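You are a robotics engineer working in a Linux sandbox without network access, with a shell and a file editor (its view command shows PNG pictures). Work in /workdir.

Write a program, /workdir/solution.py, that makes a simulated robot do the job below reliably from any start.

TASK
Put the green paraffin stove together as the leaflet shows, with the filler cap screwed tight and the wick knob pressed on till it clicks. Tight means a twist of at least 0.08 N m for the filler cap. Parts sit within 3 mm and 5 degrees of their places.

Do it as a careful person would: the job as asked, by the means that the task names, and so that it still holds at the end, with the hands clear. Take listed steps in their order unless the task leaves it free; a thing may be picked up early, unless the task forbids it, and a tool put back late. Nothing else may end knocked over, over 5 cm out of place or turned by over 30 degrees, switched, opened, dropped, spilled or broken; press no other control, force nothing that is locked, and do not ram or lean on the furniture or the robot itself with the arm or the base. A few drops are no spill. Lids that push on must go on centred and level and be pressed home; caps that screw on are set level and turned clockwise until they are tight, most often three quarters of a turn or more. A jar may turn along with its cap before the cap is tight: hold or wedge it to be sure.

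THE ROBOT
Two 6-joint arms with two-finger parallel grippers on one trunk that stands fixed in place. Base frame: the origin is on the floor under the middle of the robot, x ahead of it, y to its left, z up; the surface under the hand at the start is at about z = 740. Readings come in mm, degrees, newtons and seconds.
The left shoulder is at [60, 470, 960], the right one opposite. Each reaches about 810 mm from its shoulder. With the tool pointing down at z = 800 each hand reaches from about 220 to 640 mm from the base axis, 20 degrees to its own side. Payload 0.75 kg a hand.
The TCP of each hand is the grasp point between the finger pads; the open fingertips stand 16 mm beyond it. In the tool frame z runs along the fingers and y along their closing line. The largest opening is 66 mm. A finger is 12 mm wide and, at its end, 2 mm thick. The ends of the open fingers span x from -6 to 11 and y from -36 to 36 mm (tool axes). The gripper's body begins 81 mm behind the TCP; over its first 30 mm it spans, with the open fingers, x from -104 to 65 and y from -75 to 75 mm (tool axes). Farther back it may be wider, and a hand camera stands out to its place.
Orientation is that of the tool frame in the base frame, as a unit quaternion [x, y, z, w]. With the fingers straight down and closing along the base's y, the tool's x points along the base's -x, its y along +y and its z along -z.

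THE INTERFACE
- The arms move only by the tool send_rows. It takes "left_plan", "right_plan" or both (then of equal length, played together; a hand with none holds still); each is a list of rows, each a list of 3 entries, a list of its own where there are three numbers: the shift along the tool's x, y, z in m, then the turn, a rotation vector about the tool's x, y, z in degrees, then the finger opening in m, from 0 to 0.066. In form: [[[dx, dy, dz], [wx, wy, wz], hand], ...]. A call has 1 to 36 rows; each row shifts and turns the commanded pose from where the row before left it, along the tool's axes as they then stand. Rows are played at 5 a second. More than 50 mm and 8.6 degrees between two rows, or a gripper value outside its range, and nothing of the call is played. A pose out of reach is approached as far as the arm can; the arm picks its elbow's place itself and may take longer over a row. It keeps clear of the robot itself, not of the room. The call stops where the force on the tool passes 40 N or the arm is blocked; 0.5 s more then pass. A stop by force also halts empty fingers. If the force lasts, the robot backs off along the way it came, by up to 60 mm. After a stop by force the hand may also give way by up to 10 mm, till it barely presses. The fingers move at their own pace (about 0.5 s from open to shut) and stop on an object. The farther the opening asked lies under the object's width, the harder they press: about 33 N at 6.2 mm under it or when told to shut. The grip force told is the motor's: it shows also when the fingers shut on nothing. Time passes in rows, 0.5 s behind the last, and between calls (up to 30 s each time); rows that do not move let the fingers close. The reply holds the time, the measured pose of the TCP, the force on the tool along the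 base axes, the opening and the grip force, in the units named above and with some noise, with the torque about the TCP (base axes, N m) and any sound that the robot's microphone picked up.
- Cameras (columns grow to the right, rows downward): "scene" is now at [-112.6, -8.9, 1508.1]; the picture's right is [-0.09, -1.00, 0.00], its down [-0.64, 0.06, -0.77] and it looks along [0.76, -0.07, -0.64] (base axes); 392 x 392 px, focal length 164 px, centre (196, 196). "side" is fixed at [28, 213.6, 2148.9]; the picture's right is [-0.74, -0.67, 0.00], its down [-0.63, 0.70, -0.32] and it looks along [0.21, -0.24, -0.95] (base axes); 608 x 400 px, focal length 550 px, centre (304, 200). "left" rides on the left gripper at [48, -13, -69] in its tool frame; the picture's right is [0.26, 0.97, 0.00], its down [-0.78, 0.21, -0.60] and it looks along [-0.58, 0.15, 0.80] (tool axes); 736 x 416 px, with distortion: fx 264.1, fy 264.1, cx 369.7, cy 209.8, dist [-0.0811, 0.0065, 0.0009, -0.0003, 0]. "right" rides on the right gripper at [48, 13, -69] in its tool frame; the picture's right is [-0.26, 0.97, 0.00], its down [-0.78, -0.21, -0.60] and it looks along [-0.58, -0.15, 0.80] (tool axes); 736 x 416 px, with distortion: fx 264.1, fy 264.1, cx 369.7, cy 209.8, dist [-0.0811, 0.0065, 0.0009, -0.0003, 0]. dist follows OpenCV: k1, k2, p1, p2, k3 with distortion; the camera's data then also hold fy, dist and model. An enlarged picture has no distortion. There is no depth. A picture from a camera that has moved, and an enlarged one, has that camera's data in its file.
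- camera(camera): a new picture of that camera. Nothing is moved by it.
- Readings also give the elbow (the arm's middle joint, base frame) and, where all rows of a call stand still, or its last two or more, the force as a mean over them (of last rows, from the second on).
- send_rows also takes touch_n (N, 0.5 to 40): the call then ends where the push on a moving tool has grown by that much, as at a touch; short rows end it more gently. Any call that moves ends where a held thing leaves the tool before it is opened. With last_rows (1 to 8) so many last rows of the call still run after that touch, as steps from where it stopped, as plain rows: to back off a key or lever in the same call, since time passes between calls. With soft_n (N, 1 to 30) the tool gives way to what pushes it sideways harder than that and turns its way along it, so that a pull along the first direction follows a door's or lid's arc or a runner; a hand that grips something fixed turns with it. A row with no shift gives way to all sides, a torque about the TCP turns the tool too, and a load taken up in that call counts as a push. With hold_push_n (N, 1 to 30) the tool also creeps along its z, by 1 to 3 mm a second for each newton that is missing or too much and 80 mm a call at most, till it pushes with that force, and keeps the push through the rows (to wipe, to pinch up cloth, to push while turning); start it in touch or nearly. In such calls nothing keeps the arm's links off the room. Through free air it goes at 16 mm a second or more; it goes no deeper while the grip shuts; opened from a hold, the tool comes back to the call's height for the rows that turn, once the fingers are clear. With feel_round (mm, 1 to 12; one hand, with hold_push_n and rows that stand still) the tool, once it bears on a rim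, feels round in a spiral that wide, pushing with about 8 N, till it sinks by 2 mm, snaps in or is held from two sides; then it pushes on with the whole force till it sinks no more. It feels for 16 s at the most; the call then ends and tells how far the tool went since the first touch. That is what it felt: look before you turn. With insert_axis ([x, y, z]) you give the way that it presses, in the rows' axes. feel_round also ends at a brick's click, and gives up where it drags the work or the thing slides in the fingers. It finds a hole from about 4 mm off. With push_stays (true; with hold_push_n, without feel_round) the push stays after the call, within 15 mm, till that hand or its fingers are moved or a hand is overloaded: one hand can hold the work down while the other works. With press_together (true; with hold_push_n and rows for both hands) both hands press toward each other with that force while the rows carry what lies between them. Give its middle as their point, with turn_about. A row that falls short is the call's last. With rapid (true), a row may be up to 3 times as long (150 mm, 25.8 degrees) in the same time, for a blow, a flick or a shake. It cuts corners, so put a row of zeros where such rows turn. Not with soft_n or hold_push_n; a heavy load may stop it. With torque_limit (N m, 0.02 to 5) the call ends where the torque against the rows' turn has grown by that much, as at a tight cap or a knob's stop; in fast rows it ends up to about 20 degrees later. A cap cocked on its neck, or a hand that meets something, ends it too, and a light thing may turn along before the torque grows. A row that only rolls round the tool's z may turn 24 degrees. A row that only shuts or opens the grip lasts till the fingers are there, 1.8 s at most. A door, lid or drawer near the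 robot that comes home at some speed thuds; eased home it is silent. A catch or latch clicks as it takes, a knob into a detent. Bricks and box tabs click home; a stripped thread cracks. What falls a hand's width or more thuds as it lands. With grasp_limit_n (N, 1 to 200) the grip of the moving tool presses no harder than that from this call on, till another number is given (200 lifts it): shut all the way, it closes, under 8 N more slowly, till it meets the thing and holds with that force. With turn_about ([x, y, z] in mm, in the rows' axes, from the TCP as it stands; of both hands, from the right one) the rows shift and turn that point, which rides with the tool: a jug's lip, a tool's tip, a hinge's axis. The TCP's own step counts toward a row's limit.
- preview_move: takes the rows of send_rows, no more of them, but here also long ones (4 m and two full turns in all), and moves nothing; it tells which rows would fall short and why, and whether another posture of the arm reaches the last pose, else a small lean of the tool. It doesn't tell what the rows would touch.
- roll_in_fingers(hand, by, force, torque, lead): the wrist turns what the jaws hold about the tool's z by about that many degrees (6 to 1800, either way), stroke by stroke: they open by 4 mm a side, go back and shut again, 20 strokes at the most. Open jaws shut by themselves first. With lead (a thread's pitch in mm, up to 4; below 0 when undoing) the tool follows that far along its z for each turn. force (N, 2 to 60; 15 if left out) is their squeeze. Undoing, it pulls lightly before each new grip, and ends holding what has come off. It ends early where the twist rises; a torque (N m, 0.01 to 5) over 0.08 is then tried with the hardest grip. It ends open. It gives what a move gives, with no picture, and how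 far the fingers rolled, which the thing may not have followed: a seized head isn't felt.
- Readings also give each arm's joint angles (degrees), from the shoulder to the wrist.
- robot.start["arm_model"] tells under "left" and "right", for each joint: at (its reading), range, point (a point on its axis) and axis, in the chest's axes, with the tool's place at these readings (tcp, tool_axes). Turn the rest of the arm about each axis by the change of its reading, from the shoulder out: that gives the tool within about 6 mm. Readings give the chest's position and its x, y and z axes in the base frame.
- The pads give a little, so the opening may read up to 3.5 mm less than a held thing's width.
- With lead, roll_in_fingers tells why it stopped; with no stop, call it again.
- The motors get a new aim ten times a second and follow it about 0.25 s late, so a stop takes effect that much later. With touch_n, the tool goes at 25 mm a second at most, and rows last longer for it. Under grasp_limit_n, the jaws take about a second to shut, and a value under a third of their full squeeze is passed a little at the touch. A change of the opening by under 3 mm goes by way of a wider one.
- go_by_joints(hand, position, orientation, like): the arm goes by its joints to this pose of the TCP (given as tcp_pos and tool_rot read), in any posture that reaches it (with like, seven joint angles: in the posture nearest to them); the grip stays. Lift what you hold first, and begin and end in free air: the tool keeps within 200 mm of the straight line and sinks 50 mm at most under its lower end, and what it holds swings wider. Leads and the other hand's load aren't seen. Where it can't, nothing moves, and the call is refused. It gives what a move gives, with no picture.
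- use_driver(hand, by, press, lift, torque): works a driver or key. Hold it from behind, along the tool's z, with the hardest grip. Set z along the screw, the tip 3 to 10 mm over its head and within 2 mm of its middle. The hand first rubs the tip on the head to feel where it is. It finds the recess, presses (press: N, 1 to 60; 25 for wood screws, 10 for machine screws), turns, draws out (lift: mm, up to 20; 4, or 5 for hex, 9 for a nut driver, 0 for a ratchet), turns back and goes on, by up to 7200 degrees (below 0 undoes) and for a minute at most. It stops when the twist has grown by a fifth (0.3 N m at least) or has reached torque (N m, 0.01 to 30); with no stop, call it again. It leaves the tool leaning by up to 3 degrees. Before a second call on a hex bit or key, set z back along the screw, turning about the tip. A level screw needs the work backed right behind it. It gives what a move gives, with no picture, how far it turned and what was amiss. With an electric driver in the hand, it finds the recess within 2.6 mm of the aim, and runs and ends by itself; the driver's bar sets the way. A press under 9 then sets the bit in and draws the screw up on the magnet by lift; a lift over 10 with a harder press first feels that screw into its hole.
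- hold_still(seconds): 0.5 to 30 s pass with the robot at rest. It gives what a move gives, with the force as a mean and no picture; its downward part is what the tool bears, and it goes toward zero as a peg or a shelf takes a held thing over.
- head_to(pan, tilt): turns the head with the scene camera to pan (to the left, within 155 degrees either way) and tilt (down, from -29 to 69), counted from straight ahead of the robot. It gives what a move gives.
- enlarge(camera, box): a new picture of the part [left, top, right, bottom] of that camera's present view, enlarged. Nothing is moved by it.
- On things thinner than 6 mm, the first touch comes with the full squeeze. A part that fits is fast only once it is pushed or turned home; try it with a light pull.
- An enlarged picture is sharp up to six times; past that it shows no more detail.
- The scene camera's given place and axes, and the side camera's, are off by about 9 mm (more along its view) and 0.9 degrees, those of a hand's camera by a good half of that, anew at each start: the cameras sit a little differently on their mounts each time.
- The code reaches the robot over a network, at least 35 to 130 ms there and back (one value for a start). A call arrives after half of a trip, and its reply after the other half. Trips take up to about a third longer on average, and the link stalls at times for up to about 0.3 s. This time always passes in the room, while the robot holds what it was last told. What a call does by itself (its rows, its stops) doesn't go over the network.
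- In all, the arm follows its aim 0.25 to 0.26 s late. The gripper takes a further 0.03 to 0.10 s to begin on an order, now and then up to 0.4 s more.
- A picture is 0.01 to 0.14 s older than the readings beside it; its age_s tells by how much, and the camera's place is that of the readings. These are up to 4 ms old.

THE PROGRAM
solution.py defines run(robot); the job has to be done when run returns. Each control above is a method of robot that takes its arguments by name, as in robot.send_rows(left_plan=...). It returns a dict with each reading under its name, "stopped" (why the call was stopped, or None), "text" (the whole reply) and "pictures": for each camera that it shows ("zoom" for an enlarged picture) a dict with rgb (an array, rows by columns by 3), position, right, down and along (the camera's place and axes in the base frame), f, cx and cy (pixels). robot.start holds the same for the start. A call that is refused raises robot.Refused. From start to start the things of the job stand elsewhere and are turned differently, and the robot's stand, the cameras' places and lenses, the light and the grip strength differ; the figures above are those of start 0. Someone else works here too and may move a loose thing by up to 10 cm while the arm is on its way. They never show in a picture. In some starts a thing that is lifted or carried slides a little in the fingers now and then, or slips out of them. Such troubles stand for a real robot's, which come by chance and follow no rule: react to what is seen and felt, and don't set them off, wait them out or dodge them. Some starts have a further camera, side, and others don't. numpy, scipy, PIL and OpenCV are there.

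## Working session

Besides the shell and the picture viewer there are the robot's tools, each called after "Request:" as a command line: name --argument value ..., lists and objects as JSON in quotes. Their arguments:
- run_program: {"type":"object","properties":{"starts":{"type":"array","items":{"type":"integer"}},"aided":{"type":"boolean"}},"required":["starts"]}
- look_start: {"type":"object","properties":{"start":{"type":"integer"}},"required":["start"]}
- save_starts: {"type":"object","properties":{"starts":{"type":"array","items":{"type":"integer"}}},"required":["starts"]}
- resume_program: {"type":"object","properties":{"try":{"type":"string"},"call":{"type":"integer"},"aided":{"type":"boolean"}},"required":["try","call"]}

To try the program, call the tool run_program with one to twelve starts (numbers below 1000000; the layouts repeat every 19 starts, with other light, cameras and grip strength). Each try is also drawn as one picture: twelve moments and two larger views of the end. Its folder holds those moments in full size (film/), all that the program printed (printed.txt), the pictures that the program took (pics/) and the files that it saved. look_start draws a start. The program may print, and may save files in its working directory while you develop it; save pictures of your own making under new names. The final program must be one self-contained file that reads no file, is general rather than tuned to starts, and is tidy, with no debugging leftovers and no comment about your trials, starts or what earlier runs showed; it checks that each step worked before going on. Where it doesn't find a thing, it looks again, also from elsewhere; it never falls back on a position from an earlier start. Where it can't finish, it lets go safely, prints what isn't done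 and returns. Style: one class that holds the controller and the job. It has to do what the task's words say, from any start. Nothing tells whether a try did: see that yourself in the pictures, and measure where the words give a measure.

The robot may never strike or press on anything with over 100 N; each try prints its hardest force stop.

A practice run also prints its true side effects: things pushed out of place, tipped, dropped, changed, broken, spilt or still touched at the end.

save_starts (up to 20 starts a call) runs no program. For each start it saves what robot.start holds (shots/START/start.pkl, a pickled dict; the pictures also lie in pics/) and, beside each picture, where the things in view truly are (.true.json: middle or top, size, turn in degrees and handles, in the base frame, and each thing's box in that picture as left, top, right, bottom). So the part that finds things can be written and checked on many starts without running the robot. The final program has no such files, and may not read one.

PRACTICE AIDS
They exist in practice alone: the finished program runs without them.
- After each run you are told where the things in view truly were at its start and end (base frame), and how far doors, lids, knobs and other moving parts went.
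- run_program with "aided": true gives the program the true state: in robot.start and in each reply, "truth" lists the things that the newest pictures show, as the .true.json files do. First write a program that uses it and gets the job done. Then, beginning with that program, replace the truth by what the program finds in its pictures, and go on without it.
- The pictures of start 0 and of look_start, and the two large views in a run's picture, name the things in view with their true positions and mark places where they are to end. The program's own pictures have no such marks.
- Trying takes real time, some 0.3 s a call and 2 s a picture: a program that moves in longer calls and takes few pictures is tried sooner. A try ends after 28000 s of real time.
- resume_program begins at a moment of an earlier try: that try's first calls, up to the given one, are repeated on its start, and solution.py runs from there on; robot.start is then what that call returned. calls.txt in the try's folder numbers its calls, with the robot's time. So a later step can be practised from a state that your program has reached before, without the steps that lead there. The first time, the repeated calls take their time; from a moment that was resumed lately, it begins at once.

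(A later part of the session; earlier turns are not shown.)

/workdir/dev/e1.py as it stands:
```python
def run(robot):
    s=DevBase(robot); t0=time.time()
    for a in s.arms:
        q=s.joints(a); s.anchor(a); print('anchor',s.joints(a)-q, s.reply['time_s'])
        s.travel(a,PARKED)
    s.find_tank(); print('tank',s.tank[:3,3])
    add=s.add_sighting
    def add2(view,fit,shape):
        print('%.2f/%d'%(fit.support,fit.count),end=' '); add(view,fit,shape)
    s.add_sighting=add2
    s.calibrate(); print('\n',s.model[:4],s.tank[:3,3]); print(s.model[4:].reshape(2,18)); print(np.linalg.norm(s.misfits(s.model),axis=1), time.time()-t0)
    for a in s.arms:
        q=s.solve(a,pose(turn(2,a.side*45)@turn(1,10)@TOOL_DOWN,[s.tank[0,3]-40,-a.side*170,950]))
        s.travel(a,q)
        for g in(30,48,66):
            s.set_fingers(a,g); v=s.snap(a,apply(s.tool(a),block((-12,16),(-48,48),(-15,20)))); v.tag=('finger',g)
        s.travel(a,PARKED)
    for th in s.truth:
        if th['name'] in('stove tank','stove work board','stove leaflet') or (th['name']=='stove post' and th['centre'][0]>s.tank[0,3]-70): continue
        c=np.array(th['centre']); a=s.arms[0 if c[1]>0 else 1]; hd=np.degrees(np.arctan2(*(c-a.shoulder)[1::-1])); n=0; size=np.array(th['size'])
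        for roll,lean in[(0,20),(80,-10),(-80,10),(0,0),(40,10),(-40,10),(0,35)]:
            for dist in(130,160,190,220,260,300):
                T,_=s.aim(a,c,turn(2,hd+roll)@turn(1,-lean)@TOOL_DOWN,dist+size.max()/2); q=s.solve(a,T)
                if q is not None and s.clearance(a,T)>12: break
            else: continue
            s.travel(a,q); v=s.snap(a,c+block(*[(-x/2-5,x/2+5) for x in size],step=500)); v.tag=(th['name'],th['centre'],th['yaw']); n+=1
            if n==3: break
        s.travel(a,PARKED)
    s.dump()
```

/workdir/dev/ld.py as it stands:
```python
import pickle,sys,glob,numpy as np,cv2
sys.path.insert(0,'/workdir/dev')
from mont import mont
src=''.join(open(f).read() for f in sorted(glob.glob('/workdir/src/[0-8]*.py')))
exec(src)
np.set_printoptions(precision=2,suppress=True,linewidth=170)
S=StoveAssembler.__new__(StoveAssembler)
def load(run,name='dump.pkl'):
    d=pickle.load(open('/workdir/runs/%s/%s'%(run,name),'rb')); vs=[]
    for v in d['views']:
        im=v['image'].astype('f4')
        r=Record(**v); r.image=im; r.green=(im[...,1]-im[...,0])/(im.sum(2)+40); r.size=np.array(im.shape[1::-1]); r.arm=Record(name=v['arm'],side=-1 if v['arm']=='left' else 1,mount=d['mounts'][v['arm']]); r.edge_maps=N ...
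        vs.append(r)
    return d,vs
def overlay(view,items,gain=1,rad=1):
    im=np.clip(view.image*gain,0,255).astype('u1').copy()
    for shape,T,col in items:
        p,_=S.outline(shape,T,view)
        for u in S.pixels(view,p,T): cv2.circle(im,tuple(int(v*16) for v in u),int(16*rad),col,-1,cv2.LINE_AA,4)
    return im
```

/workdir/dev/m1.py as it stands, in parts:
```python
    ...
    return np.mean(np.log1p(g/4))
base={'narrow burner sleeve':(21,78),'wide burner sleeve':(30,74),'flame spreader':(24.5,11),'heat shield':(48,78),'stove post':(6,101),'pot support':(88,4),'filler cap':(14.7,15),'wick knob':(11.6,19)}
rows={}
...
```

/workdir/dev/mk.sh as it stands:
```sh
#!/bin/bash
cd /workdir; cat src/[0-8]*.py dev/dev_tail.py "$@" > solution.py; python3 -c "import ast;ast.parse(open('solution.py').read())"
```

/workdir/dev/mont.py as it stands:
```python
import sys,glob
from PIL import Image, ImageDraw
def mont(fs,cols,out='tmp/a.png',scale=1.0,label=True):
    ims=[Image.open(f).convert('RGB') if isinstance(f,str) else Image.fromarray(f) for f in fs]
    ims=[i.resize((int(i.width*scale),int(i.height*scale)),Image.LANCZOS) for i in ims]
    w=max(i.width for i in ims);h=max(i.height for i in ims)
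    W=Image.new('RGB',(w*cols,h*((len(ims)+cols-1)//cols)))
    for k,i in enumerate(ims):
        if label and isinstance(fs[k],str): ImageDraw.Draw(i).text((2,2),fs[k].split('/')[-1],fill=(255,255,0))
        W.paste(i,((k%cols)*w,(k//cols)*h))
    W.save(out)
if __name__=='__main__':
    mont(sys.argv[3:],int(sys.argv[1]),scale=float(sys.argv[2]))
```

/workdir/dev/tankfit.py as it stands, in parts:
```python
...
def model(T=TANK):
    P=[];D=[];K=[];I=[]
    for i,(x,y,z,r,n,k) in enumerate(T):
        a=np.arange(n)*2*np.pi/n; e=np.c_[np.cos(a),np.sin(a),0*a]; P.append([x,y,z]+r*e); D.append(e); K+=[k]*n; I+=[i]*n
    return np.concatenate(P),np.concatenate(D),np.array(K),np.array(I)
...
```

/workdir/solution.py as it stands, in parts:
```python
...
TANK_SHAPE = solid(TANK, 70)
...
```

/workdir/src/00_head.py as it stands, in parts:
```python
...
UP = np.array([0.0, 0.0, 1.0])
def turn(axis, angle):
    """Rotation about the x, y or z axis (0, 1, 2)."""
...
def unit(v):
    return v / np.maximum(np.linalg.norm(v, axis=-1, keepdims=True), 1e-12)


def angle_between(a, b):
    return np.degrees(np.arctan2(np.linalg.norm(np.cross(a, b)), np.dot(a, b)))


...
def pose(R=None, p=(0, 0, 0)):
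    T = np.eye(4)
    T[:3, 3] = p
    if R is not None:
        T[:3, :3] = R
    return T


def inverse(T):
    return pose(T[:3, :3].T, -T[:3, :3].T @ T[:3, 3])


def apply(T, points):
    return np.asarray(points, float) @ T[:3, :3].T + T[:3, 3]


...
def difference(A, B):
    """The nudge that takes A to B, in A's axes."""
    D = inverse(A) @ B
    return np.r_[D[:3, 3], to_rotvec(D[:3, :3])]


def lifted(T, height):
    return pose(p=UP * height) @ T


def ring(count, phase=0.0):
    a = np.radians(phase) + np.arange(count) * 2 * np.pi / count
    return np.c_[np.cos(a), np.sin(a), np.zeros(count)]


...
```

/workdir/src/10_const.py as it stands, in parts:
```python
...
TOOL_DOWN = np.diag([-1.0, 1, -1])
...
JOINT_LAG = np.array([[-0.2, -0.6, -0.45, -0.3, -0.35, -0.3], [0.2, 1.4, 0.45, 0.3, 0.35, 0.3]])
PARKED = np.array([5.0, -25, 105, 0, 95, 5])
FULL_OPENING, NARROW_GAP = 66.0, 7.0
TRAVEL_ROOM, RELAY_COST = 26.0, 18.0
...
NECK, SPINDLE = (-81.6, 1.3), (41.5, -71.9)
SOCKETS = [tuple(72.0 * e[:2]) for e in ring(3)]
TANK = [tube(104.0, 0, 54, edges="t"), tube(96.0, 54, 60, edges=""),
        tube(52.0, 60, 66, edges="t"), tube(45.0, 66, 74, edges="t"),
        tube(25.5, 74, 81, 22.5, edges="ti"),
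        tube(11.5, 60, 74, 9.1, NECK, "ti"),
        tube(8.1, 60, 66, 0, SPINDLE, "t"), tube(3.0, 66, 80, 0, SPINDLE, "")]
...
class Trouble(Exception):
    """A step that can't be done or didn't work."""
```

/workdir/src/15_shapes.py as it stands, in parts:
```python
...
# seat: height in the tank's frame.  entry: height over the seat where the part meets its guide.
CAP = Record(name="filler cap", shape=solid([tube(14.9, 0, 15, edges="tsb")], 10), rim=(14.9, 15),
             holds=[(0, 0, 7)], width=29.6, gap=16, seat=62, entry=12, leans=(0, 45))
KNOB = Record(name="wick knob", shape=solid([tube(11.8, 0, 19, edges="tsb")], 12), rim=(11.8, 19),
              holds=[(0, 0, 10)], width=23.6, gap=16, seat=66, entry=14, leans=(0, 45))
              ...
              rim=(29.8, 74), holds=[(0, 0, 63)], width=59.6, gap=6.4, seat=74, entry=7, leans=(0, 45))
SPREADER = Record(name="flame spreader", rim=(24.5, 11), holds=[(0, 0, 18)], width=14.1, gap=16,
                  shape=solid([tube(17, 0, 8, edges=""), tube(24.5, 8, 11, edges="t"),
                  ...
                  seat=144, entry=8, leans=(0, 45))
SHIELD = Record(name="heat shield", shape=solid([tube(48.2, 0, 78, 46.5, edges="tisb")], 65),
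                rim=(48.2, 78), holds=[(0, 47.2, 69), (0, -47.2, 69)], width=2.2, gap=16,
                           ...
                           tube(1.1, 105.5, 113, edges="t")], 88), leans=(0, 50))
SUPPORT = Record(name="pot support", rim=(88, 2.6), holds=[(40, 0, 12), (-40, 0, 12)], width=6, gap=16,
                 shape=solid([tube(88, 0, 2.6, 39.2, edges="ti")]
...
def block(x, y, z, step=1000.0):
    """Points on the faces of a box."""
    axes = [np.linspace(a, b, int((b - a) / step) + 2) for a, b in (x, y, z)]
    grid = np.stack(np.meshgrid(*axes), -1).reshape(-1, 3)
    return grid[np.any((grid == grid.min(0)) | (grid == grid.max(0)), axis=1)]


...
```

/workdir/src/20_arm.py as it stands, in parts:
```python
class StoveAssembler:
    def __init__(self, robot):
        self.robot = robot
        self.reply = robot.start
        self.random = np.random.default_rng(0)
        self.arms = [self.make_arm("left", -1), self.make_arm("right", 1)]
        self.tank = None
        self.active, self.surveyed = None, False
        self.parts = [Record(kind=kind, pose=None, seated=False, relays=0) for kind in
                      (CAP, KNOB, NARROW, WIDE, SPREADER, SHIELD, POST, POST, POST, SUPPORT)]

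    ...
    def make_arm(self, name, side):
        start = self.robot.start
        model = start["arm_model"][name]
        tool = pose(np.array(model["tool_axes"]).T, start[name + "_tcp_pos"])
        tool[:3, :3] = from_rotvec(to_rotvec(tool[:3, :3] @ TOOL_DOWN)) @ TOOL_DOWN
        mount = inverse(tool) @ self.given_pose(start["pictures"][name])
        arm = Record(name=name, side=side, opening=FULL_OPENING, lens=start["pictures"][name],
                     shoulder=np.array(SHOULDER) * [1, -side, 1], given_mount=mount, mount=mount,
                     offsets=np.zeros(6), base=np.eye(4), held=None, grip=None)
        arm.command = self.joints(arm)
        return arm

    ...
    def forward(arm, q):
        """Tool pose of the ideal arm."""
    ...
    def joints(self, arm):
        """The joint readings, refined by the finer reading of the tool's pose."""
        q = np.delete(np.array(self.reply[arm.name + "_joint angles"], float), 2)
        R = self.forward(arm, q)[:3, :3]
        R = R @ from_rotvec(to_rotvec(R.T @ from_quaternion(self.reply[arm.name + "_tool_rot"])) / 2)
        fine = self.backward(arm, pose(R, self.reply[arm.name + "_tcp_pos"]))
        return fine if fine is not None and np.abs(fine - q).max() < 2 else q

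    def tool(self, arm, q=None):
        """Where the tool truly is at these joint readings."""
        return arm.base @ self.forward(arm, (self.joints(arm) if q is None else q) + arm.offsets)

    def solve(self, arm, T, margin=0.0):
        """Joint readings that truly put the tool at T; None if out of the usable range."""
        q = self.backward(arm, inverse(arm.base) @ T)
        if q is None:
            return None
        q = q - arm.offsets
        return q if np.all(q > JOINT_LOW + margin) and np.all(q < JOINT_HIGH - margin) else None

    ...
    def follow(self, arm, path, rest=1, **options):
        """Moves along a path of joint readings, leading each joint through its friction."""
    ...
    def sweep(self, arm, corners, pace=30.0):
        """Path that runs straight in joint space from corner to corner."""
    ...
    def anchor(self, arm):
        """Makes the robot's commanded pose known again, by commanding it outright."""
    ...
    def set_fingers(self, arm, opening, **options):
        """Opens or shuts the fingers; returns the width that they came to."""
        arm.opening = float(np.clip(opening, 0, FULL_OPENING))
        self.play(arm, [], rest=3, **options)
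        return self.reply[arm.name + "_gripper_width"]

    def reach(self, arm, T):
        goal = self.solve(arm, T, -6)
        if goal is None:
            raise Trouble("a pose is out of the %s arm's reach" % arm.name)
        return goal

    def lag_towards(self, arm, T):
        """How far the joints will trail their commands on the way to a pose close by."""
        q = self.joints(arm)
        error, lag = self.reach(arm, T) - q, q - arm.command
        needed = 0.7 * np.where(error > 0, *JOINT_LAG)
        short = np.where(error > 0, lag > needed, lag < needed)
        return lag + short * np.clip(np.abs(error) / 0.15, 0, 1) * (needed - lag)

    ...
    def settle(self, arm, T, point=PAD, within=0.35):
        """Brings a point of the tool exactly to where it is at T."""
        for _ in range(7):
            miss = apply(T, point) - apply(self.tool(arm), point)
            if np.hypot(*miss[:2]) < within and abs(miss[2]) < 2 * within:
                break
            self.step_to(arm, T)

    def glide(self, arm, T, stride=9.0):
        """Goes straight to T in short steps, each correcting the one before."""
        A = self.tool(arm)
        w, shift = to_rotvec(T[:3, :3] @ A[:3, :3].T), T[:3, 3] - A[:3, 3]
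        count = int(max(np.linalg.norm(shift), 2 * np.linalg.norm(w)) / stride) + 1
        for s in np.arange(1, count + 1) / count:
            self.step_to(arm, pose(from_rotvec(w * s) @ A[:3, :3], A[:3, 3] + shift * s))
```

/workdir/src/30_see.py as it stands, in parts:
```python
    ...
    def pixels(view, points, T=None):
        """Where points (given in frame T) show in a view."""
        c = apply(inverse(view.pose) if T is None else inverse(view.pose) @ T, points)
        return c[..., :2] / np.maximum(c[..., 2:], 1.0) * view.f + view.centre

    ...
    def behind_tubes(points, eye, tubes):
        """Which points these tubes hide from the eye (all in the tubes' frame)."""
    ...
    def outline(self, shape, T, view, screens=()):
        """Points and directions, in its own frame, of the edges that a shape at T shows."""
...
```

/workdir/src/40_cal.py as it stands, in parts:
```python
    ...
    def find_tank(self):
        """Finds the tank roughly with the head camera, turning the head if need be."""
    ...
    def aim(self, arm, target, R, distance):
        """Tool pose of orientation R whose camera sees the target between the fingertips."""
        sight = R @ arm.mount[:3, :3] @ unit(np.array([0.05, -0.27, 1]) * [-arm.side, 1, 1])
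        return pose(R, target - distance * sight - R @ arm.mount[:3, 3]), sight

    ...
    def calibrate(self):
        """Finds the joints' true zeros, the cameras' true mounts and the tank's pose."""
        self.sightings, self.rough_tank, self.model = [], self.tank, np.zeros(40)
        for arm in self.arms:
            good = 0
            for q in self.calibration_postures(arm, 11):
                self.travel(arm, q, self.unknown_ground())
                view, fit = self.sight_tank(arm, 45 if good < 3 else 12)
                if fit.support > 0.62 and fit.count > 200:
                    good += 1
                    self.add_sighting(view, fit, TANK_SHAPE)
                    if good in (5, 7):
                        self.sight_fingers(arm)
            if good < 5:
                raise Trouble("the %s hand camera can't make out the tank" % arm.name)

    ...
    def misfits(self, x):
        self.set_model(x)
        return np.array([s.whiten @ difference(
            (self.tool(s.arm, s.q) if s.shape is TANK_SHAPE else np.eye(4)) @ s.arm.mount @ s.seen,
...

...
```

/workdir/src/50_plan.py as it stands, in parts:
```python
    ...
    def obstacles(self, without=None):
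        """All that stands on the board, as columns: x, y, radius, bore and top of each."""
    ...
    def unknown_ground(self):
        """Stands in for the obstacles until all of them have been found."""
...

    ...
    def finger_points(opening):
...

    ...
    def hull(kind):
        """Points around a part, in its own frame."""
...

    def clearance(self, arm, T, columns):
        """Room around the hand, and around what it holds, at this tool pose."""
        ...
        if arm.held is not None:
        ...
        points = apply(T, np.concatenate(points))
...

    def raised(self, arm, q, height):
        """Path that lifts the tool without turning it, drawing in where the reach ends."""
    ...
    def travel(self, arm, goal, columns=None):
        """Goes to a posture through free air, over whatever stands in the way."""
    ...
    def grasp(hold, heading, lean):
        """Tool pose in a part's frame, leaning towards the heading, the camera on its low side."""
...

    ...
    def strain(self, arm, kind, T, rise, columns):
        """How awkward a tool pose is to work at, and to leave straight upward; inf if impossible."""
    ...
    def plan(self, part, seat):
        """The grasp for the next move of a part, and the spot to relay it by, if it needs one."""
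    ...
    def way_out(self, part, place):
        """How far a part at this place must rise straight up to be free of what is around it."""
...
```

```bash
cd /workdir; cat > src/60_find.py <<'E'

    # ------------------------------------------------------------ finding the parts

    def screens(self, without=None):
        """The shapes that may hide something, with their poses."""
        things = [(TANK_SHAPE, self.tank)] if without is not TANK_SHAPE else []
        things += [(part.kind.shape, self.place_of(part)) for part in self.parts
                   if part.pose is not None and part is not without]
        return things

    def place_of(self, part):
        for arm in self.arms:
            if arm.held is part:
                return self.tool(arm) @ arm.grip
        return part.pose

    def look_at(self, target, size, earlier=(), without=None, columns=None):
        """Takes a hand to where it sees the target, from a side unlike the earlier views'."""
        columns = self.obstacles() if columns is None else columns
        choices = []
        for arm in self.arms:
            toward = np.degrees(np.arctan2(*(target - arm.shoulder)[1::-1]))
            for roll in (0, -35, 35, -70, 70, -110, 110):
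                for lean in range(-30, 31, 10):
                    R = turn(2, toward + roll) @ turn(1, -lean) @ TOOL_DOWN
                    for distance in 110 + 1.6 * size + np.array([0, 35, 70, 120, 180]):
                        T, sight = self.aim(arm, target, R, distance)
                        q = self.solve(arm, T, 3)
                        if q is None or arm.held is not None:
                            continue
                        alike = sum(max(0, 1 - angle_between(sight, target - view.pose[:3, 3]) / 45)
                                    for view in earlier)
                        choices.append((abs(angle_between(sight, -UP) - 15) / 20 + distance / 120 + 5 * alike
                                        + abs(roll) / 200 + 0.8 * (arm is not self.active), arm, T, q))
        for _, arm, T, q in sorted(choices, key=lambda choice: choice[0]):
            eye = (T @ arm.mount)[:3, 3]
            hidden = any(self.behind_tubes(apply(inverse(S), [target]), apply(inverse(S), eye), shape.tubes)[0]
                         for shape, S in self.screens(without)) if without is not None else False
            if not hidden and self.clearance(arm, T, columns) > TRAVEL_ROOM:
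                self.travel(arm, q, columns)
                if arm.opening < FULL_OPENING:
                    self.set_fingers(arm, FULL_OPENING)
                return arm
        raise Trouble("no hand can get a look at a place")

    def survey(self, earlier=()):
        """Pictures of the whole board, field by field."""
        views = []
        fields = [(x, y) for y in (-285, -95, 95, 285) for x in (-65, 105)]
        for x, y in fields[::-1] if self.active is self.arms[0] else fields:
            target = apply(self.tank, [x, y, 25])
            near = [view for view in earlier if np.allclose(view.target, target, atol=30)]
            arm = self.look_at(target, 105, near, columns=self.unknown_ground())
            views.append(self.snap(arm, target + block((-105, 105), (-105, 105), (-25, 55))))
            views[-1].target = target
        return views

    def measure(self, part, views, guess, spread, reach=3.0):
        """Fits a part near a guessed pose."""
        reaches = [r for r in (9, 6, 4, 3, 2, 1.3, 0.8, 0.5, 0.35) if r <= reach]
        return self.refine(part.kind.shape, guess, views, guess, spread, reaches, self.screens(part))

    def close_up(self, arm, part, margin=6):
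        points = self.hull(part.kind)
        return self.snap(arm, apply(self.place_of(part), points + margin * unit(points - part.kind.shape.pivot)))
E
cat > src/70_handle.py <<'E'

    # -------------------------------------------------------------- picking up

    def opening_at(self, kind, T, columns):
        """The opening that leaves most room, to the part and to its neighbours, at this pose."""
        def room(gap):
            return min(gap / 2, self.room(apply(T, self.finger_points(kind.width + gap)), columns))
        return kind.width + max(np.linspace(kind.gap, min(kind.gap, NARROW_GAP), 5), key=room)

    def resight(self, arm, part, spread, reach):
        """Measures a standing part afresh, from where the hand is."""
        fit = self.measure(part, [self.close_up(arm, part, 6 + reach)], part.pose, spread, reach)
        if fit.support < 0.4 or fit.count < 25:
            part.pose = None
            raise Trouble("the %s is no longer where it was seen" % part.kind.name)
        part.pose = fit.pose

    def pick(self, part, way):
        arm, kind = way.arm, part.kind
        hold = self.grasp(way.hold, way.heading, way.lean)
        over = max(t.high for t in kind.shape.tubes) - way.hold[2] + 8
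        columns = self.obstacles()
        start = self.reach(arm, part.pose @ hold @ pose(p=(0, 0, -20 * (way.lean > 5))))
        for rise in over + (15 if way.lean > 5 else 35) + np.arange(0, 100, 15):
            hover = self.raised(arm, start, rise)[-1]
            if self.clearance(arm, self.tool(arm, hover), columns) > 15:
                break
        self.travel(arm, hover)
        self.resight(arm, part, [3, 3, 1.2, 0.6, 0.6, 3], 4)
        T = part.pose @ hold
        self.set_fingers(arm, self.opening_at(kind, T, self.obstacles(part)))
        self.glide(arm, lifted(T, over), 14)
        self.settle(arm, lifted(T, over), within=0.8)
        self.glide(arm, lifted(T, 3), 6)
        self.resight(arm, part, [1.2, 1.2, 1, 0.4, 0.4, 1], 2)
        T = part.pose @ hold
        self.settle(arm, T)
        arm.grip = inverse(self.tool(arm)) @ part.pose
        arm.grip[1, 3] -= apply(arm.grip, turn(2, way.heading) @ way.hold)[1]
        self.set_fingers(arm, 0)
        arm.held = part
        self.check_width(arm)
        self.glide(arm, lifted(self.tool(arm), self.way_out(part, part.pose)), 7)
        self.check_grip(arm)

    def check_width(self, arm):
        part, width = arm.held, self.reply[arm.name + "_gripper_width"]
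        if not part.kind.width - 5 < width < part.kind.width + 3:
            raise Trouble("the %s isn't in the fingers" % part.kind.name)

    def check_grip(self, arm):
        """Measures how the held part lies in the fingers."""
        part = arm.held
        self.check_width(arm)
        view = self.close_up(arm, part, 10)
        fit = self.measure(part, [view], view.tool @ arm.grip, [1, 1, 1.5, 2, 2, 1], 3)
        if fit.support < 0.35:
            raise Trouble("the %s isn't to be seen in the fingers" % part.kind.name)
        arm.grip = inverse(view.tool) @ fit.pose

    # ------------------------------------------------------------ putting down

    def seat_of(self, part, tank):
        """Where a part belongs, given the tank's pose."""
        at = {id(CAP): NECK, id(KNOB): SPINDLE, id(POST): part.socket}.get(id(part.kind), (0, 0))
        return tank @ pose(p=(*at, part.kind.seat))

    def see_tank(self, arm):
        """The tank's pose as this hand sees it from here."""
        view = self.snap(arm, apply(self.tank, np.r_[ring(12) * 108 + UP * 52, ring(12) * 85 + UP * 90]))
        fit = self.refine(TANK_SHAPE, self.tank, [view], self.tank, [1.2, 1.2, 0.8, 0.2, 0.2, 0.3],
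                          (3, 2, 1.2, 0.7, 0.5), self.screens(TANK_SHAPE))
        return fit.pose if fit.support > 0.4 and fit.count > 40 else self.tank

    def carry(self, arm, place):
        """Brings the held part over a place; returns the turn about its axis that suits the arm."""
        part = arm.held
        rise, columns = self.way_out(part, place), self.obstacles(part)
        turns = [pose(turn(2, a)) for a in range(0, 360, 120 if part.kind is SUPPORT else 6)]
        costs = [self.strain(arm, part.kind, place @ spin @ inverse(arm.grip), rise, columns) for spin in turns]
        if min(costs) == np.inf:
            raise Trouble("the %s can't be set down as it is held" % part.kind.name)
        spin = turns[np.argmin(costs)]
        over = self.reach(arm, lifted(place @ spin @ inverse(arm.grip), rise))
        self.travel(arm, self.raised(arm, over, 10)[-1])
        self.check_grip(arm)
        return spin

    def sink(self, arm, T, push=4.0):
        """Lowers the tool to T and a little against it; returns how far above T it came to rest."""
        lag = self.lag_towards(arm, lifted(T, -push))
        height = above = self.tool(arm)[2, 3] - T[2, 3]
        while height > -push and above - height < push:
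            height = max(height - 5, -push)
            self.step_to(arm, lifted(T, height), 1.5, lag)
            above = self.tool(arm)[2, 3] - T[2, 3]
        return above

    def insert(self, arm, part):
        """Lowers the held part into its guide; returns how far above its seat it came to rest."""
        kind = part.kind
        spin = self.carry(arm, self.seat_of(part, self.tank))
        for height in (None, 7):
            if height is not None:
                self.glide(arm, lifted(T, kind.entry + height))
                self.check_grip(arm)
            seat = self.seat_of(part, self.see_tank(arm)) @ spin
            T = seat @ inverse(arm.grip)
        self.glide(arm, lifted(T, kind.entry + 2.5), 3)
        self.settle(arm, lifted(T, kind.entry + 1.5), arm.grip[:3, 3], 0.25)
        return self.sink(arm, T)

    def set_down(self, arm, spot):
        T = spot @ self.carry(arm, spot) @ inverse(arm.grip)
        self.glide(arm, lifted(T, 5))
        self.settle(arm, lifted(T, 3), arm.grip[:3, 3], 0.5)
        self.sink(arm, T)
        self.let_go(arm)

    def let_go(self, arm):
        """Opens the fingers and lifts them off the part."""
        part, T = arm.held, self.tool(arm)
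        part.pose = T @ arm.grip
        q = self.joints(arm)
        self.play(arm, [q - np.clip(q - arm.command, *(0.6 * JOINT_LAG))], rest=0)
        self.set_fingers(arm, self.opening_at(part.kind, T, self.obstacles(part)))
        arm.held = None
        top = part.pose[2, 3] + max(t.high for t in part.kind.shape.tubes)
        self.glide(arm, lifted(T, top + 10 - apply(T, PAD)[2]), 5)
        self.follow(arm, self.raised(arm, self.joints(arm), 30))
        self.set_fingers(arm, FULL_OPENING)
E
sed -i 's/seated=False, relays=0) for kind/seated=False, relays=0, socket=None) for kind/' src/20_arm.py
python3 - <<'E'
p='/workdir/src/20_arm.py'; s=open(p).read()
s=s.replace('''        arm.command = self.joints(arm)
        T = self.forward(arm, arm.command)''','''        arm.command = self.joints(arm) - JOINT_LAG.mean(0)
        T = self.forward(arm, arm.command)''')
open(p,'w').write(s)
E
cat > dev/dev_tail.py <<'E'

# ---- development aids
import pickle, time, traceback, base64, os
np.set_printoptions(precision=2, suppress=True, linewidth=170)
KINDS=dict(CAP=CAP,KNOB=KNOB,NARROW=NARROW,WIDE=WIDE,SPREADER=SPREADER,SHIELD=SHIELD,POST=POST,SUPPORT=SUPPORT)
TRUE={'filler cap':CAP,'wick knob':KNOB,'narrow burner sleeve':NARROW,'wide burner sleeve':WIDE,'flame spreader':SPREADER,'heat shield':SHIELD,'stove post':POST,'pot support':SUPPORT}
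class DevBase(StoveAssembler):
    def __init__(s, robot, state=None):
        s.views=[]; s.k=0; s.truth=robot.start.get('truth'); s.trace=[]; s.logf=open('log.txt','w'); s.t0=time.time(); s.marks={}
        if state: 
            robot.start.setdefault('arm_model',state['arm_model']); robot.start['pictures']=state['pictures']
        super().__init__(robot)
        if state: s.restore(state)
    def log(s,*a):
        print('[%d %.0f]'%(s.robot._n,s.reply['time_s']),*a,file=s.logf,flush=True)
    def state(s):
        st={k:v for k,v in s.__dict__.items() if k in('tank','model','rough_tank','surveyed','holders')}
        st['arms']=[{k:v for k,v in a.__dict__.items() if k not in('lens','held')} for a in s.arms]
        st['held']=[None if a.held is None else [p is a.held for p in s.parts].index(True) for a in s.arms]
        st['parts']=[{k:v for k,v in p.__dict__.items() if k!='kind'} for p in s.parts]
        st['active']=None if s.active is None else int(s.active is s.arms[1])
        st['arm_model']=s.robot.start['arm_model']
        st['pictures']={k:dict(v,rgb=np.zeros(v['rgb'].shape[:2]+(0,),'u1')) for k,v in s.robot.start['pictures'].items()}
        return st
    def restore(s,st):
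        for k in('tank','model','rough_tank','surveyed','holders'):
            if k in st: setattr(s,k,st[k])
        for p,d in zip(s.parts,st['parts']): p.__dict__.update(d)
        for a,d,h in zip(s.arms,st['arms'],st['held']): a.__dict__.update(d); a.held=None if h is None else s.parts[h]
        s.active=None if st['active'] is None else s.arms[st['active']]
    def mark(s,name):
        s.marks[name]=(s.robot._n,pickle.loads(pickle.dumps(s.state()))); pickle.dump(s.marks,open('marks.pkl','wb')); s.log('MARK',name,'real %.0f'%(time.time()-s.t0))
    def snap(s, arm, points=None):
        v=super().snap(arm, points); v.n=s.robot._n; v.raw=np.clip(v.image+.5,0,255).astype('u1'); s.views.append(dict(image=v.raw,f=v.f,centre=v.centre,pose=v.pose,tool=v.tool,q=v.q,arm=arm.name,opening=v.opening,n=v.n,tag=None,fits=[])); v.rec=s.views[-1]; return v
    def play(s,arm,commands,rest=1,**o):
        r=super().play(arm,commands,rest,**o); R=s.reply
        s.trace.append(dict(n=s.robot._n,t=R['time_s'],arm=arm.name,cmd=arm.command,q=s.joints(arm),tool=s.tool(arm),F=R[arm.name+'_force'],M=R[arm.name+'_ft_torque'],w=R[arm.name+'_gripper_width'],g=R[arm.name+'_grasp_force'],rows=len(commands)))
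        extra=[l for l in R['text'].split('\n') if not(l.startswith(('left_','right_','time_s','chest','head')))]
        if r or any(k in R['text'].lower() for k in('sound','click','thud','short','left the')): s.log('TEXT',r,extra)
        return r
    def step_to(s,arm,T,*a,**k):
        super().step_to(arm,T,*a,**k); t=s.trace[-1]; t['goal']=T
        if getattr(s,'verbose',0): s.log('  step miss',apply(s.tool(arm),PAD)-apply(T,PAD),'lag',t['q']-t['cmd'],'F',t['F'])
    def refine(s,shape,T,views,prior,spread,reaches=(2.0,1.2,0.7,0.5),screens=()):
        fit=super().refine(shape,T,views,prior,spread,reaches,screens)
        if getattr(s,'drawing',0) and len(views)==1:
            v=views[0]; name=next((k for k,x in KINDS.items() if x.shape is shape),'TANK' if shape is TANK_SHAPE else 'other')
            pv=pose(p=shape.pivot); d=difference(prior@pv,fit.pose@pv)
            s.log('fit',name,'pic',v.n,'sup %.2f/%d'%(fit.support,fit.count),'d',d,'tilt %.1f'%angle_between(fit.pose[:3,2],UP))
            v.rec['fits'].append(dict(name=name,prior=prior,pose=fit.pose,spread=spread,reaches=reaches,screens=[(next((k for k,x in KINDS.items() if x.shape is sh),'TANK'),S) for sh,S in screens]))
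            im=v.raw.copy(); p,_=s.outline(shape,fit.pose,v,screens)
            for u in s.pixels(v,p,fit.pose): cv2.circle(im,tuple(int(x*16) for x in u),16,(255,0,255),-1,cv2.LINE_AA,4)
            cv2.putText(im,'%d %s %.2f'%(v.n,name,fit.support),(4,30),0,0.6,(255,255,0)); cv2.imwrite('o%04d_%s.jpg'%(v.n,name),im[...,::-1])
        return fit
    def dump(s):
        keep=[dict(v,image=cv2.imencode('.png',v['image'])[1]) for v in s.views if v['tag'] or v['fits']]
        pickle.dump(dict(views=keep,tank=s.tank,model=getattr(s,'model',None),mounts={a.name:a.mount for a in s.arms},trace=s.trace,truth=s.truth),open('dump.pkl','wb'))
    def setup(s):
        for a in s.arms:
            s.anchor(a); s.follow(a,s.sweep(a,[s.joints(a),PARKED]))
        s.find_tank(); s.calibrate(); s.log('cal',s.tank[:3,3],np.linalg.norm(s.misfits(s.model),axis=1)); s.log(s.model[4:].reshape(2,18))
    def from_truth(s):
        tk=next(t for t in s.truth if t['name']=='stove tank'); off=s.tank[:3,3]-[*tk['centre'][:2],752]
        for t in s.truth:
            if t['name'] in TRUE:
                p=next(p for p in s.parts if p.kind is TRUE[t['name']] and p.pose is None)
                p.pose=pose(turn(2,t['yaw']+(30 if p.kind is SUPPORT else 0)),np.r_[t['centre'][:2],752]+off)
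        s.surveyed=True
E
python3 - <<'E'
p='/workdir/dev/ld.py'; s=open(p).read()
s=s.replace("im=v['image'].astype('f4')","im=(v['image'] if v['image'].ndim==3 else cv2.imdecode(v['image'],1)).astype('f4')")
s+='''KINDS=dict(CAP=CAP,KNOB=KNOB,NARROW=NARROW,WIDE=WIDE,SPREADER=SPREADER,SHIELD=SHIELD,POST=POST,SUPPORT=SUPPORT)
SHAPES=dict({k:v.shape for k,v in KINDS.items()},TANK=TANK_SHAPE)
TRUE={'filler cap':CAP,'wick knob':KNOB,'narrow burner sleeve':NARROW,'wide burner sleeve':WIDE,'flame spreader':SPREADER,'heat shield':SHIELD,'stove post':POST,'pot support':SUPPORT}
'''
open(p,'w').write(s)
E
cat > dev/t1.py <<'E'
exec(open('dev/ld.py').read())
rows=pickle.load(open('tmp/m1.pkl','rb'))
for s in(3,0,9):
    d,vs=load('009_start%d'%s); p=rows[s,'pot support']; V=[v for v in vs if v.tag[0]=='pot support']
    r=[]
    for yaw in range(0,120,4):
        T=pose(turn(2,yaw),np.r_[p[:2],d['tank'][2,3]]); f=S.refine(SUPPORT.shape,T,V,T,[2,2,1,1,1,4],(3,2,1,.6)); r.append((f.support,np.degrees(np.arctan2(f.pose[1,0],f.pose[0,0]))))
    print(s,max(r),min(r),V[0].tag[2],(max(r)[1]-V[0].tag[2])%120)
E
python3 dev/t1.py
```

```text
3 (np.float32(0.6705598), np.float64(33.548157114495744)) (np.float32(0.2669525), np.float64(80.28629948615195)) -56.0 89.54815711449575
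0 (np.float32(0.7049983), np.float64(96.7643882957838)) (np.float32(0.26617444), np.float64(8.678138065041274)) 7.0 89.7643882957838
9 (np.float32(0.66038024), np.float64(116.68747911056629)) (np.float32(0.26041397), np.float64(80.75438572443552)) 26.0 90.68747911056629
```

```bash
cd /workdir; sed -i "s/(30 if p.kind is SUPPORT else 0)/(90 if p.kind is SUPPORT else 0)/" dev/dev_tail.py
cat > dev/e2.py <<'E'
def rolltext(R): return [l for l in R['text'].split('\n') if not l.startswith(('left_','right_','chest','head'))]
def run(robot):
    s=DevBase(robot)
    try:
        s.setup(); s.mark('cal')
        for v in s.survey(): v.rec['tag']=('survey',)
        s.from_truth(); s.mark('survey'); s.drawing=1; s.verbose=1
        posts=[p for p in s.parts if p.kind is POST]
        for p,at in zip(posts,SOCKETS): p.socket=at
        for i,part in enumerate(s.parts):
            s.mark('part%d'%i)
            while True:
                way,spot=s.plan(part,s.seat_of(part,s.tank)); arm=way.arm
                s.log('PLAN',part.kind.name,arm.name,way.hold,way.lean,way.heading,None if spot is None else spot[:3,3])
                s.pick(part,way); s.log('picked width',s.reply[arm.name+'_gripper_width'],s.reply[arm.name+'_grasp_force']); s.mark('held%d'%i)
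                if spot is None: break
                s.set_down(arm,spot); part.relays+=1
            above=s.insert(arm,part); s.log('ABOVE',above); print(part.kind.name,'above %.1f'%above); s.mark('in%d'%i)
            s.let_go(arm)
            s.resight(arm,part,[3,3,3,2,2,3],4); s.log('final',(inverse(s.see_tank(arm))@part.pose)[:3,3])
    except Exception: print(traceback.format_exc()[-700:])
    s.dump()
E
dev/mk.sh dev/e2.py
```

```text
(no output)
```

Request:
run_program --starts '[3]' --aided true

```text
start 3: the program ran to its end; ended at 279 s after 153 calls; force stops 0; side effects: stove cap is still touched; picture: runs/010_start3/film.png
truly, at the start (base frame, mm): narrow burner sleeve middle [570.0, 147.0, 791.0], turned 177.0 degrees; wide burner sleeve middle [307.0, 249.0, 789.0], turned 1.0 degrees; flame spreader middle [429.0, -161.0, 764.0], turned 108.0 degrees; heat shield middle [567.0, -140.0, 791.0], turned 171.0 degrees; stove post middle [330.0, -245.0, 808.0], turned -90.0 degrees; stove post middle [385.0, -245.0, 808.0], turned -90.0 degrees; stove post middle [440.0, -245.0, 808.0], turned -90.0 degrees; pot support middle [509.0, 374.0, 763.0], turned -56.0 degrees; filler cap middle [360.0, -129.0, 759.0], turned 96.0 degrees; wick knob middle [521.0, -236.0, 761.0], turned 94.0 degrees; stove tank middle [425.0, 70.0, 796.0], turned -90.0 degrees; stove work board middle [445.0, 70.0, 756.0], turned -90.0 degrees
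truly, at the end (base frame, mm): narrow burner sleeve middle [570.0, 147.0, 791.0], turned 177.0 degrees; wide burner sleeve middle [307.0, 249.0, 789.0], turned 1.0 degrees; flame spreader middle [429.0, -161.0, 764.0], turned 108.0 degrees; heat shield middle [567.0, -140.0, 791.0], turned 171.0 degrees; stove post middle [330.0, -245.0, 808.0], turned -90.0 degrees; stove post middle [385.0, -245.0, 808.0], turned -90.0 degrees; stove post middle [440.0, -245.0, 808.0], turned -90.0 degrees; pot support middle [509.0, 374.0, 763.0], turned -56.0 degrees; filler cap middle [295.0, 0.0, 771.0], turned 83.0 degrees; wick knob middle [521.0, -236.0, 761.0], turned 94.0 degrees; stove tank middle [425.0, 70.0, 796.0], turned -90.0 degrees; stove work board middle [445.0, 70.0, 756.0], turned -90.0 degrees
Traceback (most recent call last):
  File "solution.py", line 1159, in run
    above=s.insert(arm,part); s.log('ABOVE',above); print(part.kind.name,'above %.1f'%above); s.mark('in%d'%i)
  File "solution.py", line 1044, in insert
    spin = self.carry(arm, self.seat_of(part, self.tank))
  File "solution.py", line 1024, in carry
    raise Trouble("the %s can't be set down as it is held" % part.kind.name)
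<run_path>.Trouble: the filler cap can't be set down as it is held
```

```bash
cd /workdir; cut -c1-170 runs/010_start3/log.txt; python3 dev/mont.py 3 0.85 runs/010_start3/o*.jpg
```

```text
[58 156] cal [430.45  66.1  751.5 ] [2.09 2.11 2.97 1.24 0.99 0.81 1.03 1.75 0.77 2.19 1.86 1.69 2.23 0.66 0.82 0.95 1.14 1.13 0.7  1.37 0.8  0.75 1.5  0.88 0.53 1.05]
[58 156] [[-0.72  0.78  0.1   2.9  -2.06  2.1  -8.26  1.29  3.96 -0.16 -0.19  0.22  0.09 -0.28  1.07  0.   -0.81  0.  ]
 [ 0.87  0.08 -0.31 -3.55 -0.59  1.64 -0.16  5.47 -2.08  0.2  -0.5  -0.34 -0.1   0.28 -1.06 -0.15  0.15  0.  ]]
[58 156] MARK cal real 343
[75 187] MARK survey real 406
[75 187] MARK part0 real 406
[75 187] PLAN filler cap right (0, 0, 7) 0 312 [303.04  -6.46 751.5 ]
[78 196] fit CAP pic 78 sup 0.66/73 d [ 0.21  0.93  0.03  0.   -0.03 -0.  ] tilt 0.0
[80 199]   step miss [-3.82 -4.21 -6.43] lag [ 0.08  0.16  0.15  0.05  0.44 -0.14] F [1.0, 1.2, 4.3]
[81 200]   step miss [-2.1  -1.77 -4.71] lag [ 0.23  0.01  0.63 -0.08  0.2   0.12] F [-1.0, -0.9, 3.4]
[82 201]   step miss [-1.66 -1.27 -3.25] lag [ 0.21  1.48  0.48 -0.04  0.17  0.13] F [-4.3, -2.3, -2.0]
[83 202]   step miss [-1.83 -2.51 -4.12] lag [ 0.13  1.99 -0.29  0.22  0.58 -0.23] F [6.5, 7.3, -2.2]
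[84 203]   step miss [-1.18 -1.97 -4.1 ] lag [ 0.06  2.23  0.33  0.04 -0.01  0.28] F [9.8, 10.3, -4.1]
[85 204]   step miss [-2.26 -2.79 -1.99] lag [ 0.11  2.37  0.55 -0.4   0.17  0.63] F [-1.9, -2.6, -5.7]
[86 205]   step miss [-0.96 -0.29  0.26] lag [ 0.16  2.42  0.4  -0.33  0.71  0.46] F [2.8, 3.4, -5.1]
[87 206]   step miss [-1.38 -0.33  0.25] lag [ 0.19  2.17  0.11  0.11  0.45 -0.26] F [8.3, 10.7, -5.4]
[88 206]   step miss [-4.05 -4.21 -4.7 ] lag [ 0.24 -0.02  0.71  0.12  0.23  0.06] F [-8.6, -8.5, 2.3]
[89 207]   step miss [-1.26 -1.68 -4.28] lag [0.21 0.23 0.51 0.06 0.59 0.14] F [-5.6, -4.9, 4.1]
[90 208]   step miss [ 0.06 -0.55 -1.05] lag [0.14 0.74 0.04 0.02 0.49 0.02] F [3.4, 2.3, 1.7]
[91 208] fit CAP pic 91 sup 0.65/73 d [-0.01  0.17  0.   -0.   -0.01 -0.  ] tilt 0.0
[92 209]   step miss [-1.07 -1.47 -4.34] lag [ 0.04  0.1   0.03 -0.11  0.38  0.2 ] F [2.3, 1.2, 4.7]
[93 210]   step miss [-2.09 -1.95 -4.65] lag [ 0.1   1.53  0.21 -0.23  0.02  0.3 ] F [1.8, 2.5, -2.2]
[94 211]   step miss [-2.11 -1.88 -5.26] lag [ 0.13  2.04  0.56 -0.18 -0.14  0.15] F [8.2, 9.4, -4.1]
[95 212]   step miss [-1.97 -1.88 -2.96] lag [ 0.15  2.26  0.88 -0.02 -0.32 -0.28] F [0.0, 1.7, -6.0]
[96 213]   step miss [-1.14 -0.81 -0.26] lag [ 0.17  2.34  0.79  0.07  0.13 -0.17] F [0.0, 0.6, -6.6]
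[97 214]   step miss [0.25 0.43 1.46] lag [ 0.22  2.19  0.08  0.01  0.37 -0.05] F [7.1, 8.6, -4.6]
[98 214]   step miss [-1.9  -2.14 -4.06] lag [ 0.21 -0.12  0.35 -0.11  0.04  0.08] F [0.3, 1.5, 3.8]
[100 217]   step miss [-1.73 -1.85 -4.36] lag [-0.01  1.57  0.39 -0.1  -0.01 -0.14] F [5.6, 6.3, -3.0]
[101 218]   step miss [-3.32 -3.35 -7.21] lag [ 0.    2.53  0.26 -0.04  0.22 -0.11] F [1.6, 0.7, -7.0]
[102 220]   step miss [-0.77 -1.69 -0.04] lag [ 0.02  2.53  0.29 -0.22  0.18  0.18] F [2.4, 2.6, -7.3]
[103 220] fit CAP pic 103 sup 0.72/65 d [ 0.84 -0.87  1.4  -0.03 -0.43 -0.  ] tilt 0.4
[103 220] picked width 28.1 33.1
[103 220] MARK held0 real 493
[105 224] fit CAP pic 105 sup 0.66/65 d [ 0.01 -0.02  0.02 -0.08 -0.05  0.  ] tilt 1.4
[106 225]   step miss [-3.38 -3.69 -7.86] lag [0.24 0.42 0.4  0.19 0.6  0.26] F [-6.7, -11.0, 5.7]
[107 226]   step miss [-0.1  -1.8  -3.36] lag [ 0.28  1.34  0.44 -0.13  0.65  0.27] F [-3.9, -6.4, 0.5]
[108 227]   step miss [-0.72  0.45 -1.33] lag [ 0.35  1.45  0.5  -0.15  0.41  0.33] F [-1.4, -2.5, -0.5]
[109 228]   step miss [ 0.47  0.24 -1.04] lag [ 0.26  1.58  0.47  0.15 -0.43  0.16] F [2.0, 3.1, -2.4]
[110 228]   step miss [ 0.64 -1.66 -0.99] lag [-0.07  1.68  0.34  0.07 -0.25 -0.06] F [6.5, 9.7, -2.4]
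[111 229]   step miss [-0.9  -1.07 -1.22] lag [-0.1   1.77  0.42 -0.14  0.38  0.1 ] F [1.7, 0.1, -2.6]
[112 230]   step miss [-0.89  0.32 -1.01] lag [ 0.04  1.88  0.43 -0.05  0.29 -0.07] F [4.9, 6.4, -2.3]
[113 231]   step miss [-1.29 -0.55 -1.11] lag [ 0.21  1.98  0.48 -0.09  0.11  0.07] F [-0.2, 0.5, -3.7]
[114 232]   step miss [-0.87 -0.52 -0.8 ] lag [ 0.3   2.02  0.58 -0.17  0.23  0.14] F [-3.2, -7.1, -3.1]
[115 233]   step miss [-0.72 -0.87  2.88] lag [ 0.31 -0.71  0.54 -0.14  0.89 -0.01] F [-7.3, -14.3, 13.9]
[116 234]   step miss [-0.44 -0.35  4.07] lag [ 0.29 -0.79  0.44 -0.1   0.98 -0.05] F [-5.3, -9.7, 16.1]
[119 237]   step miss [-4.02 -1.13 -4.24] lag [-0.11  1.4   0.34 -0.07 -0.05  0.05] F [-0.2, -2.4, -1.9]
[120 238]   step miss [-2.34 -3.15 -7.14] lag [0.14 2.3  0.15 0.12 0.27 0.28] F [-3.1, -5.2, -2.6]
[121 240]   step miss [-1.62 -1.99 -6.06] lag [ 0.15  3.01 -0.34 -0.09  0.43  0.14] F [4.8, 7.3, -5.7]
[122 241]   step miss [-1.29 -2.63  0.27] lag [-0.01  2.71  0.22  0.02 -0.1   0.11] F [8.4, 13.6, -4.9]
[123 242]   step miss [-1.42 -1.3  -0.01] lag [-0.03  2.65  0.43 -0.04  0.09  0.25] F [7.3, 10.9, -3.6]
[125 244] PLAN filler cap left (0, 0, 7) 0 300 None
[128 254] fit CAP pic 128 sup 0.67/73 d [ 0.25 -0.13  0.24 -0.01 -0.01 -0.  ] tilt 0.2
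[130 257]   step miss [-1.24  1.61 -6.43] lag [-0.04  0.39 -0.54  0.17  0.85  0.15] F [1.2, -0.7, 3.7]
[131 258]   step miss [ 0.21 -0.34 -1.11] lag [ 0.06  0.52 -0.75  0.04  0.88 -0.06] F [0.7, -1.6, 4.5]
[132 259]   step miss [-1.78  3.27 -9.21] lag [ 0.12  0.36 -0.33 -0.15  0.51 -0.02] F [0.6, -2.3, 3.4]
[133 260]   step miss [-1.8   4.65 -8.36] lag [-0.05  1.7   0.67  0.18 -0.13  0.04] F [-4.8, 7.5, -3.4]
[134 262]   step miss [-1.04  1.99 -6.78] lag [-0.19  2.56  0.42  0.38  0.39 -0.18] F [-1.2, 2.3, -5.7]
[135 263]   step miss [-1.77  1.64 -4.2 ] lag [-0.06  2.83  0.04  0.28  0.19  0.03] F [8.8, -14.8, -4.3]
[136 264]   step miss [-1.42  1.   -1.9 ] lag [ 0.22  3.08  0.23 -0.09  0.08  0.19] F [-0.5, 0.2, -6.0]
[137 264]   step miss [-0.32  0.8  -0.82] lag [ 0.12  3.26 -0.25  0.12  0.6  -0.  ] F [2.8, -4.2, -5.5]
[138 265]   step miss [ 0.7  -1.28  2.25] lag [-0.14  3.03 -0.34  0.45  0.45 -0.39] F [8.2, -13.9, -4.1]
[139 266]   step miss [ -3.2    6.77 -10.31] lag [-0.06  0.27  0.5   0.17 -0.21 -0.16] F [-4.7, 9.7, 1.4]
[140 267]   step miss [-2.46  1.99 -7.81] lag [0.03 0.55 0.25 0.1  0.51 0.12] F [-6.7, 13.2, 3.3]
[141 268]   step miss [-0.48  0.51 -5.03] lag [ 0.03  1.67 -0.03  0.42  0.54 -0.16] F [-1.8, 1.8, -0.7]
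[142 268] fit CAP pic 142 sup 0.73/73 d [-0.01  0.29 -0.04  0.02 -0.03 -0.  ] tilt 0.2
[143 269]   step miss [ 0.05  0.81 -2.9 ] lag [-0.13  2.07 -0.47  0.52  0.61 -0.51] F [6.4, -11.6, -1.2]
[144 270]   step miss [-0.36  1.51 -4.39] lag [-0.01  2.41 -0.22  0.07  0.28  0.17] F [7.1, -12.1, -3.8]
[145 271]   step miss [-1.84  1.61 -3.1 ] lag [0.1  2.74 0.33 0.13 0.03 0.24] F [2.5, -7.0, -4.7]
[146 272]   step miss [ 0.06  1.34 -2.52] lag [0.01 2.99 0.37 0.15 0.24 0.  ] F [1.5, -3.5, -5.0]
[147 272]   step miss [ 0.89 -1.4   0.02] lag [-0.09  3.26 -0.19  0.12  0.44 -0.42] F [-1.1, 2.0, -6.4]
[148 273]   step miss [ 1.02 -1.83  3.47] lag [-0.17  3.   -0.53  0.33  0.48 -0.62] F [8.6, -16.7, -4.8]
[149 274]   step miss [-0.16  1.84 -4.72] lag [-0.2  -0.14 -0.08  0.22 -0.07 -0.26] F [2.0, -7.0, 12.4]
[151 276]   step miss [-0.83  2.35 -4.66] lag [-0.16  1.45  0.06  0.04 -0.15 -0.16] F [-2.0, 3.9, -0.1]
[152 277]   step miss [-2.21  4.33 -8.96] lag [-0.06  2.42  0.26 -0.22  0.15  0.18] F [-1.7, 5.1, -4.2]
[153 279]   step miss [-2.3   2.45 -4.65] lag [-0.05  3.    0.13  0.11  0.36  0.05] F [4.5, -8.4, -7.1]
[154 279] fit CAP pic 154 sup 0.74/65 d [-0.01  0.02  0.95  0.05 -0.12 -0.  ] tilt 1.0
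[154 279] picked width 28.7 33.0
[154 279] MARK held0 real 666
```

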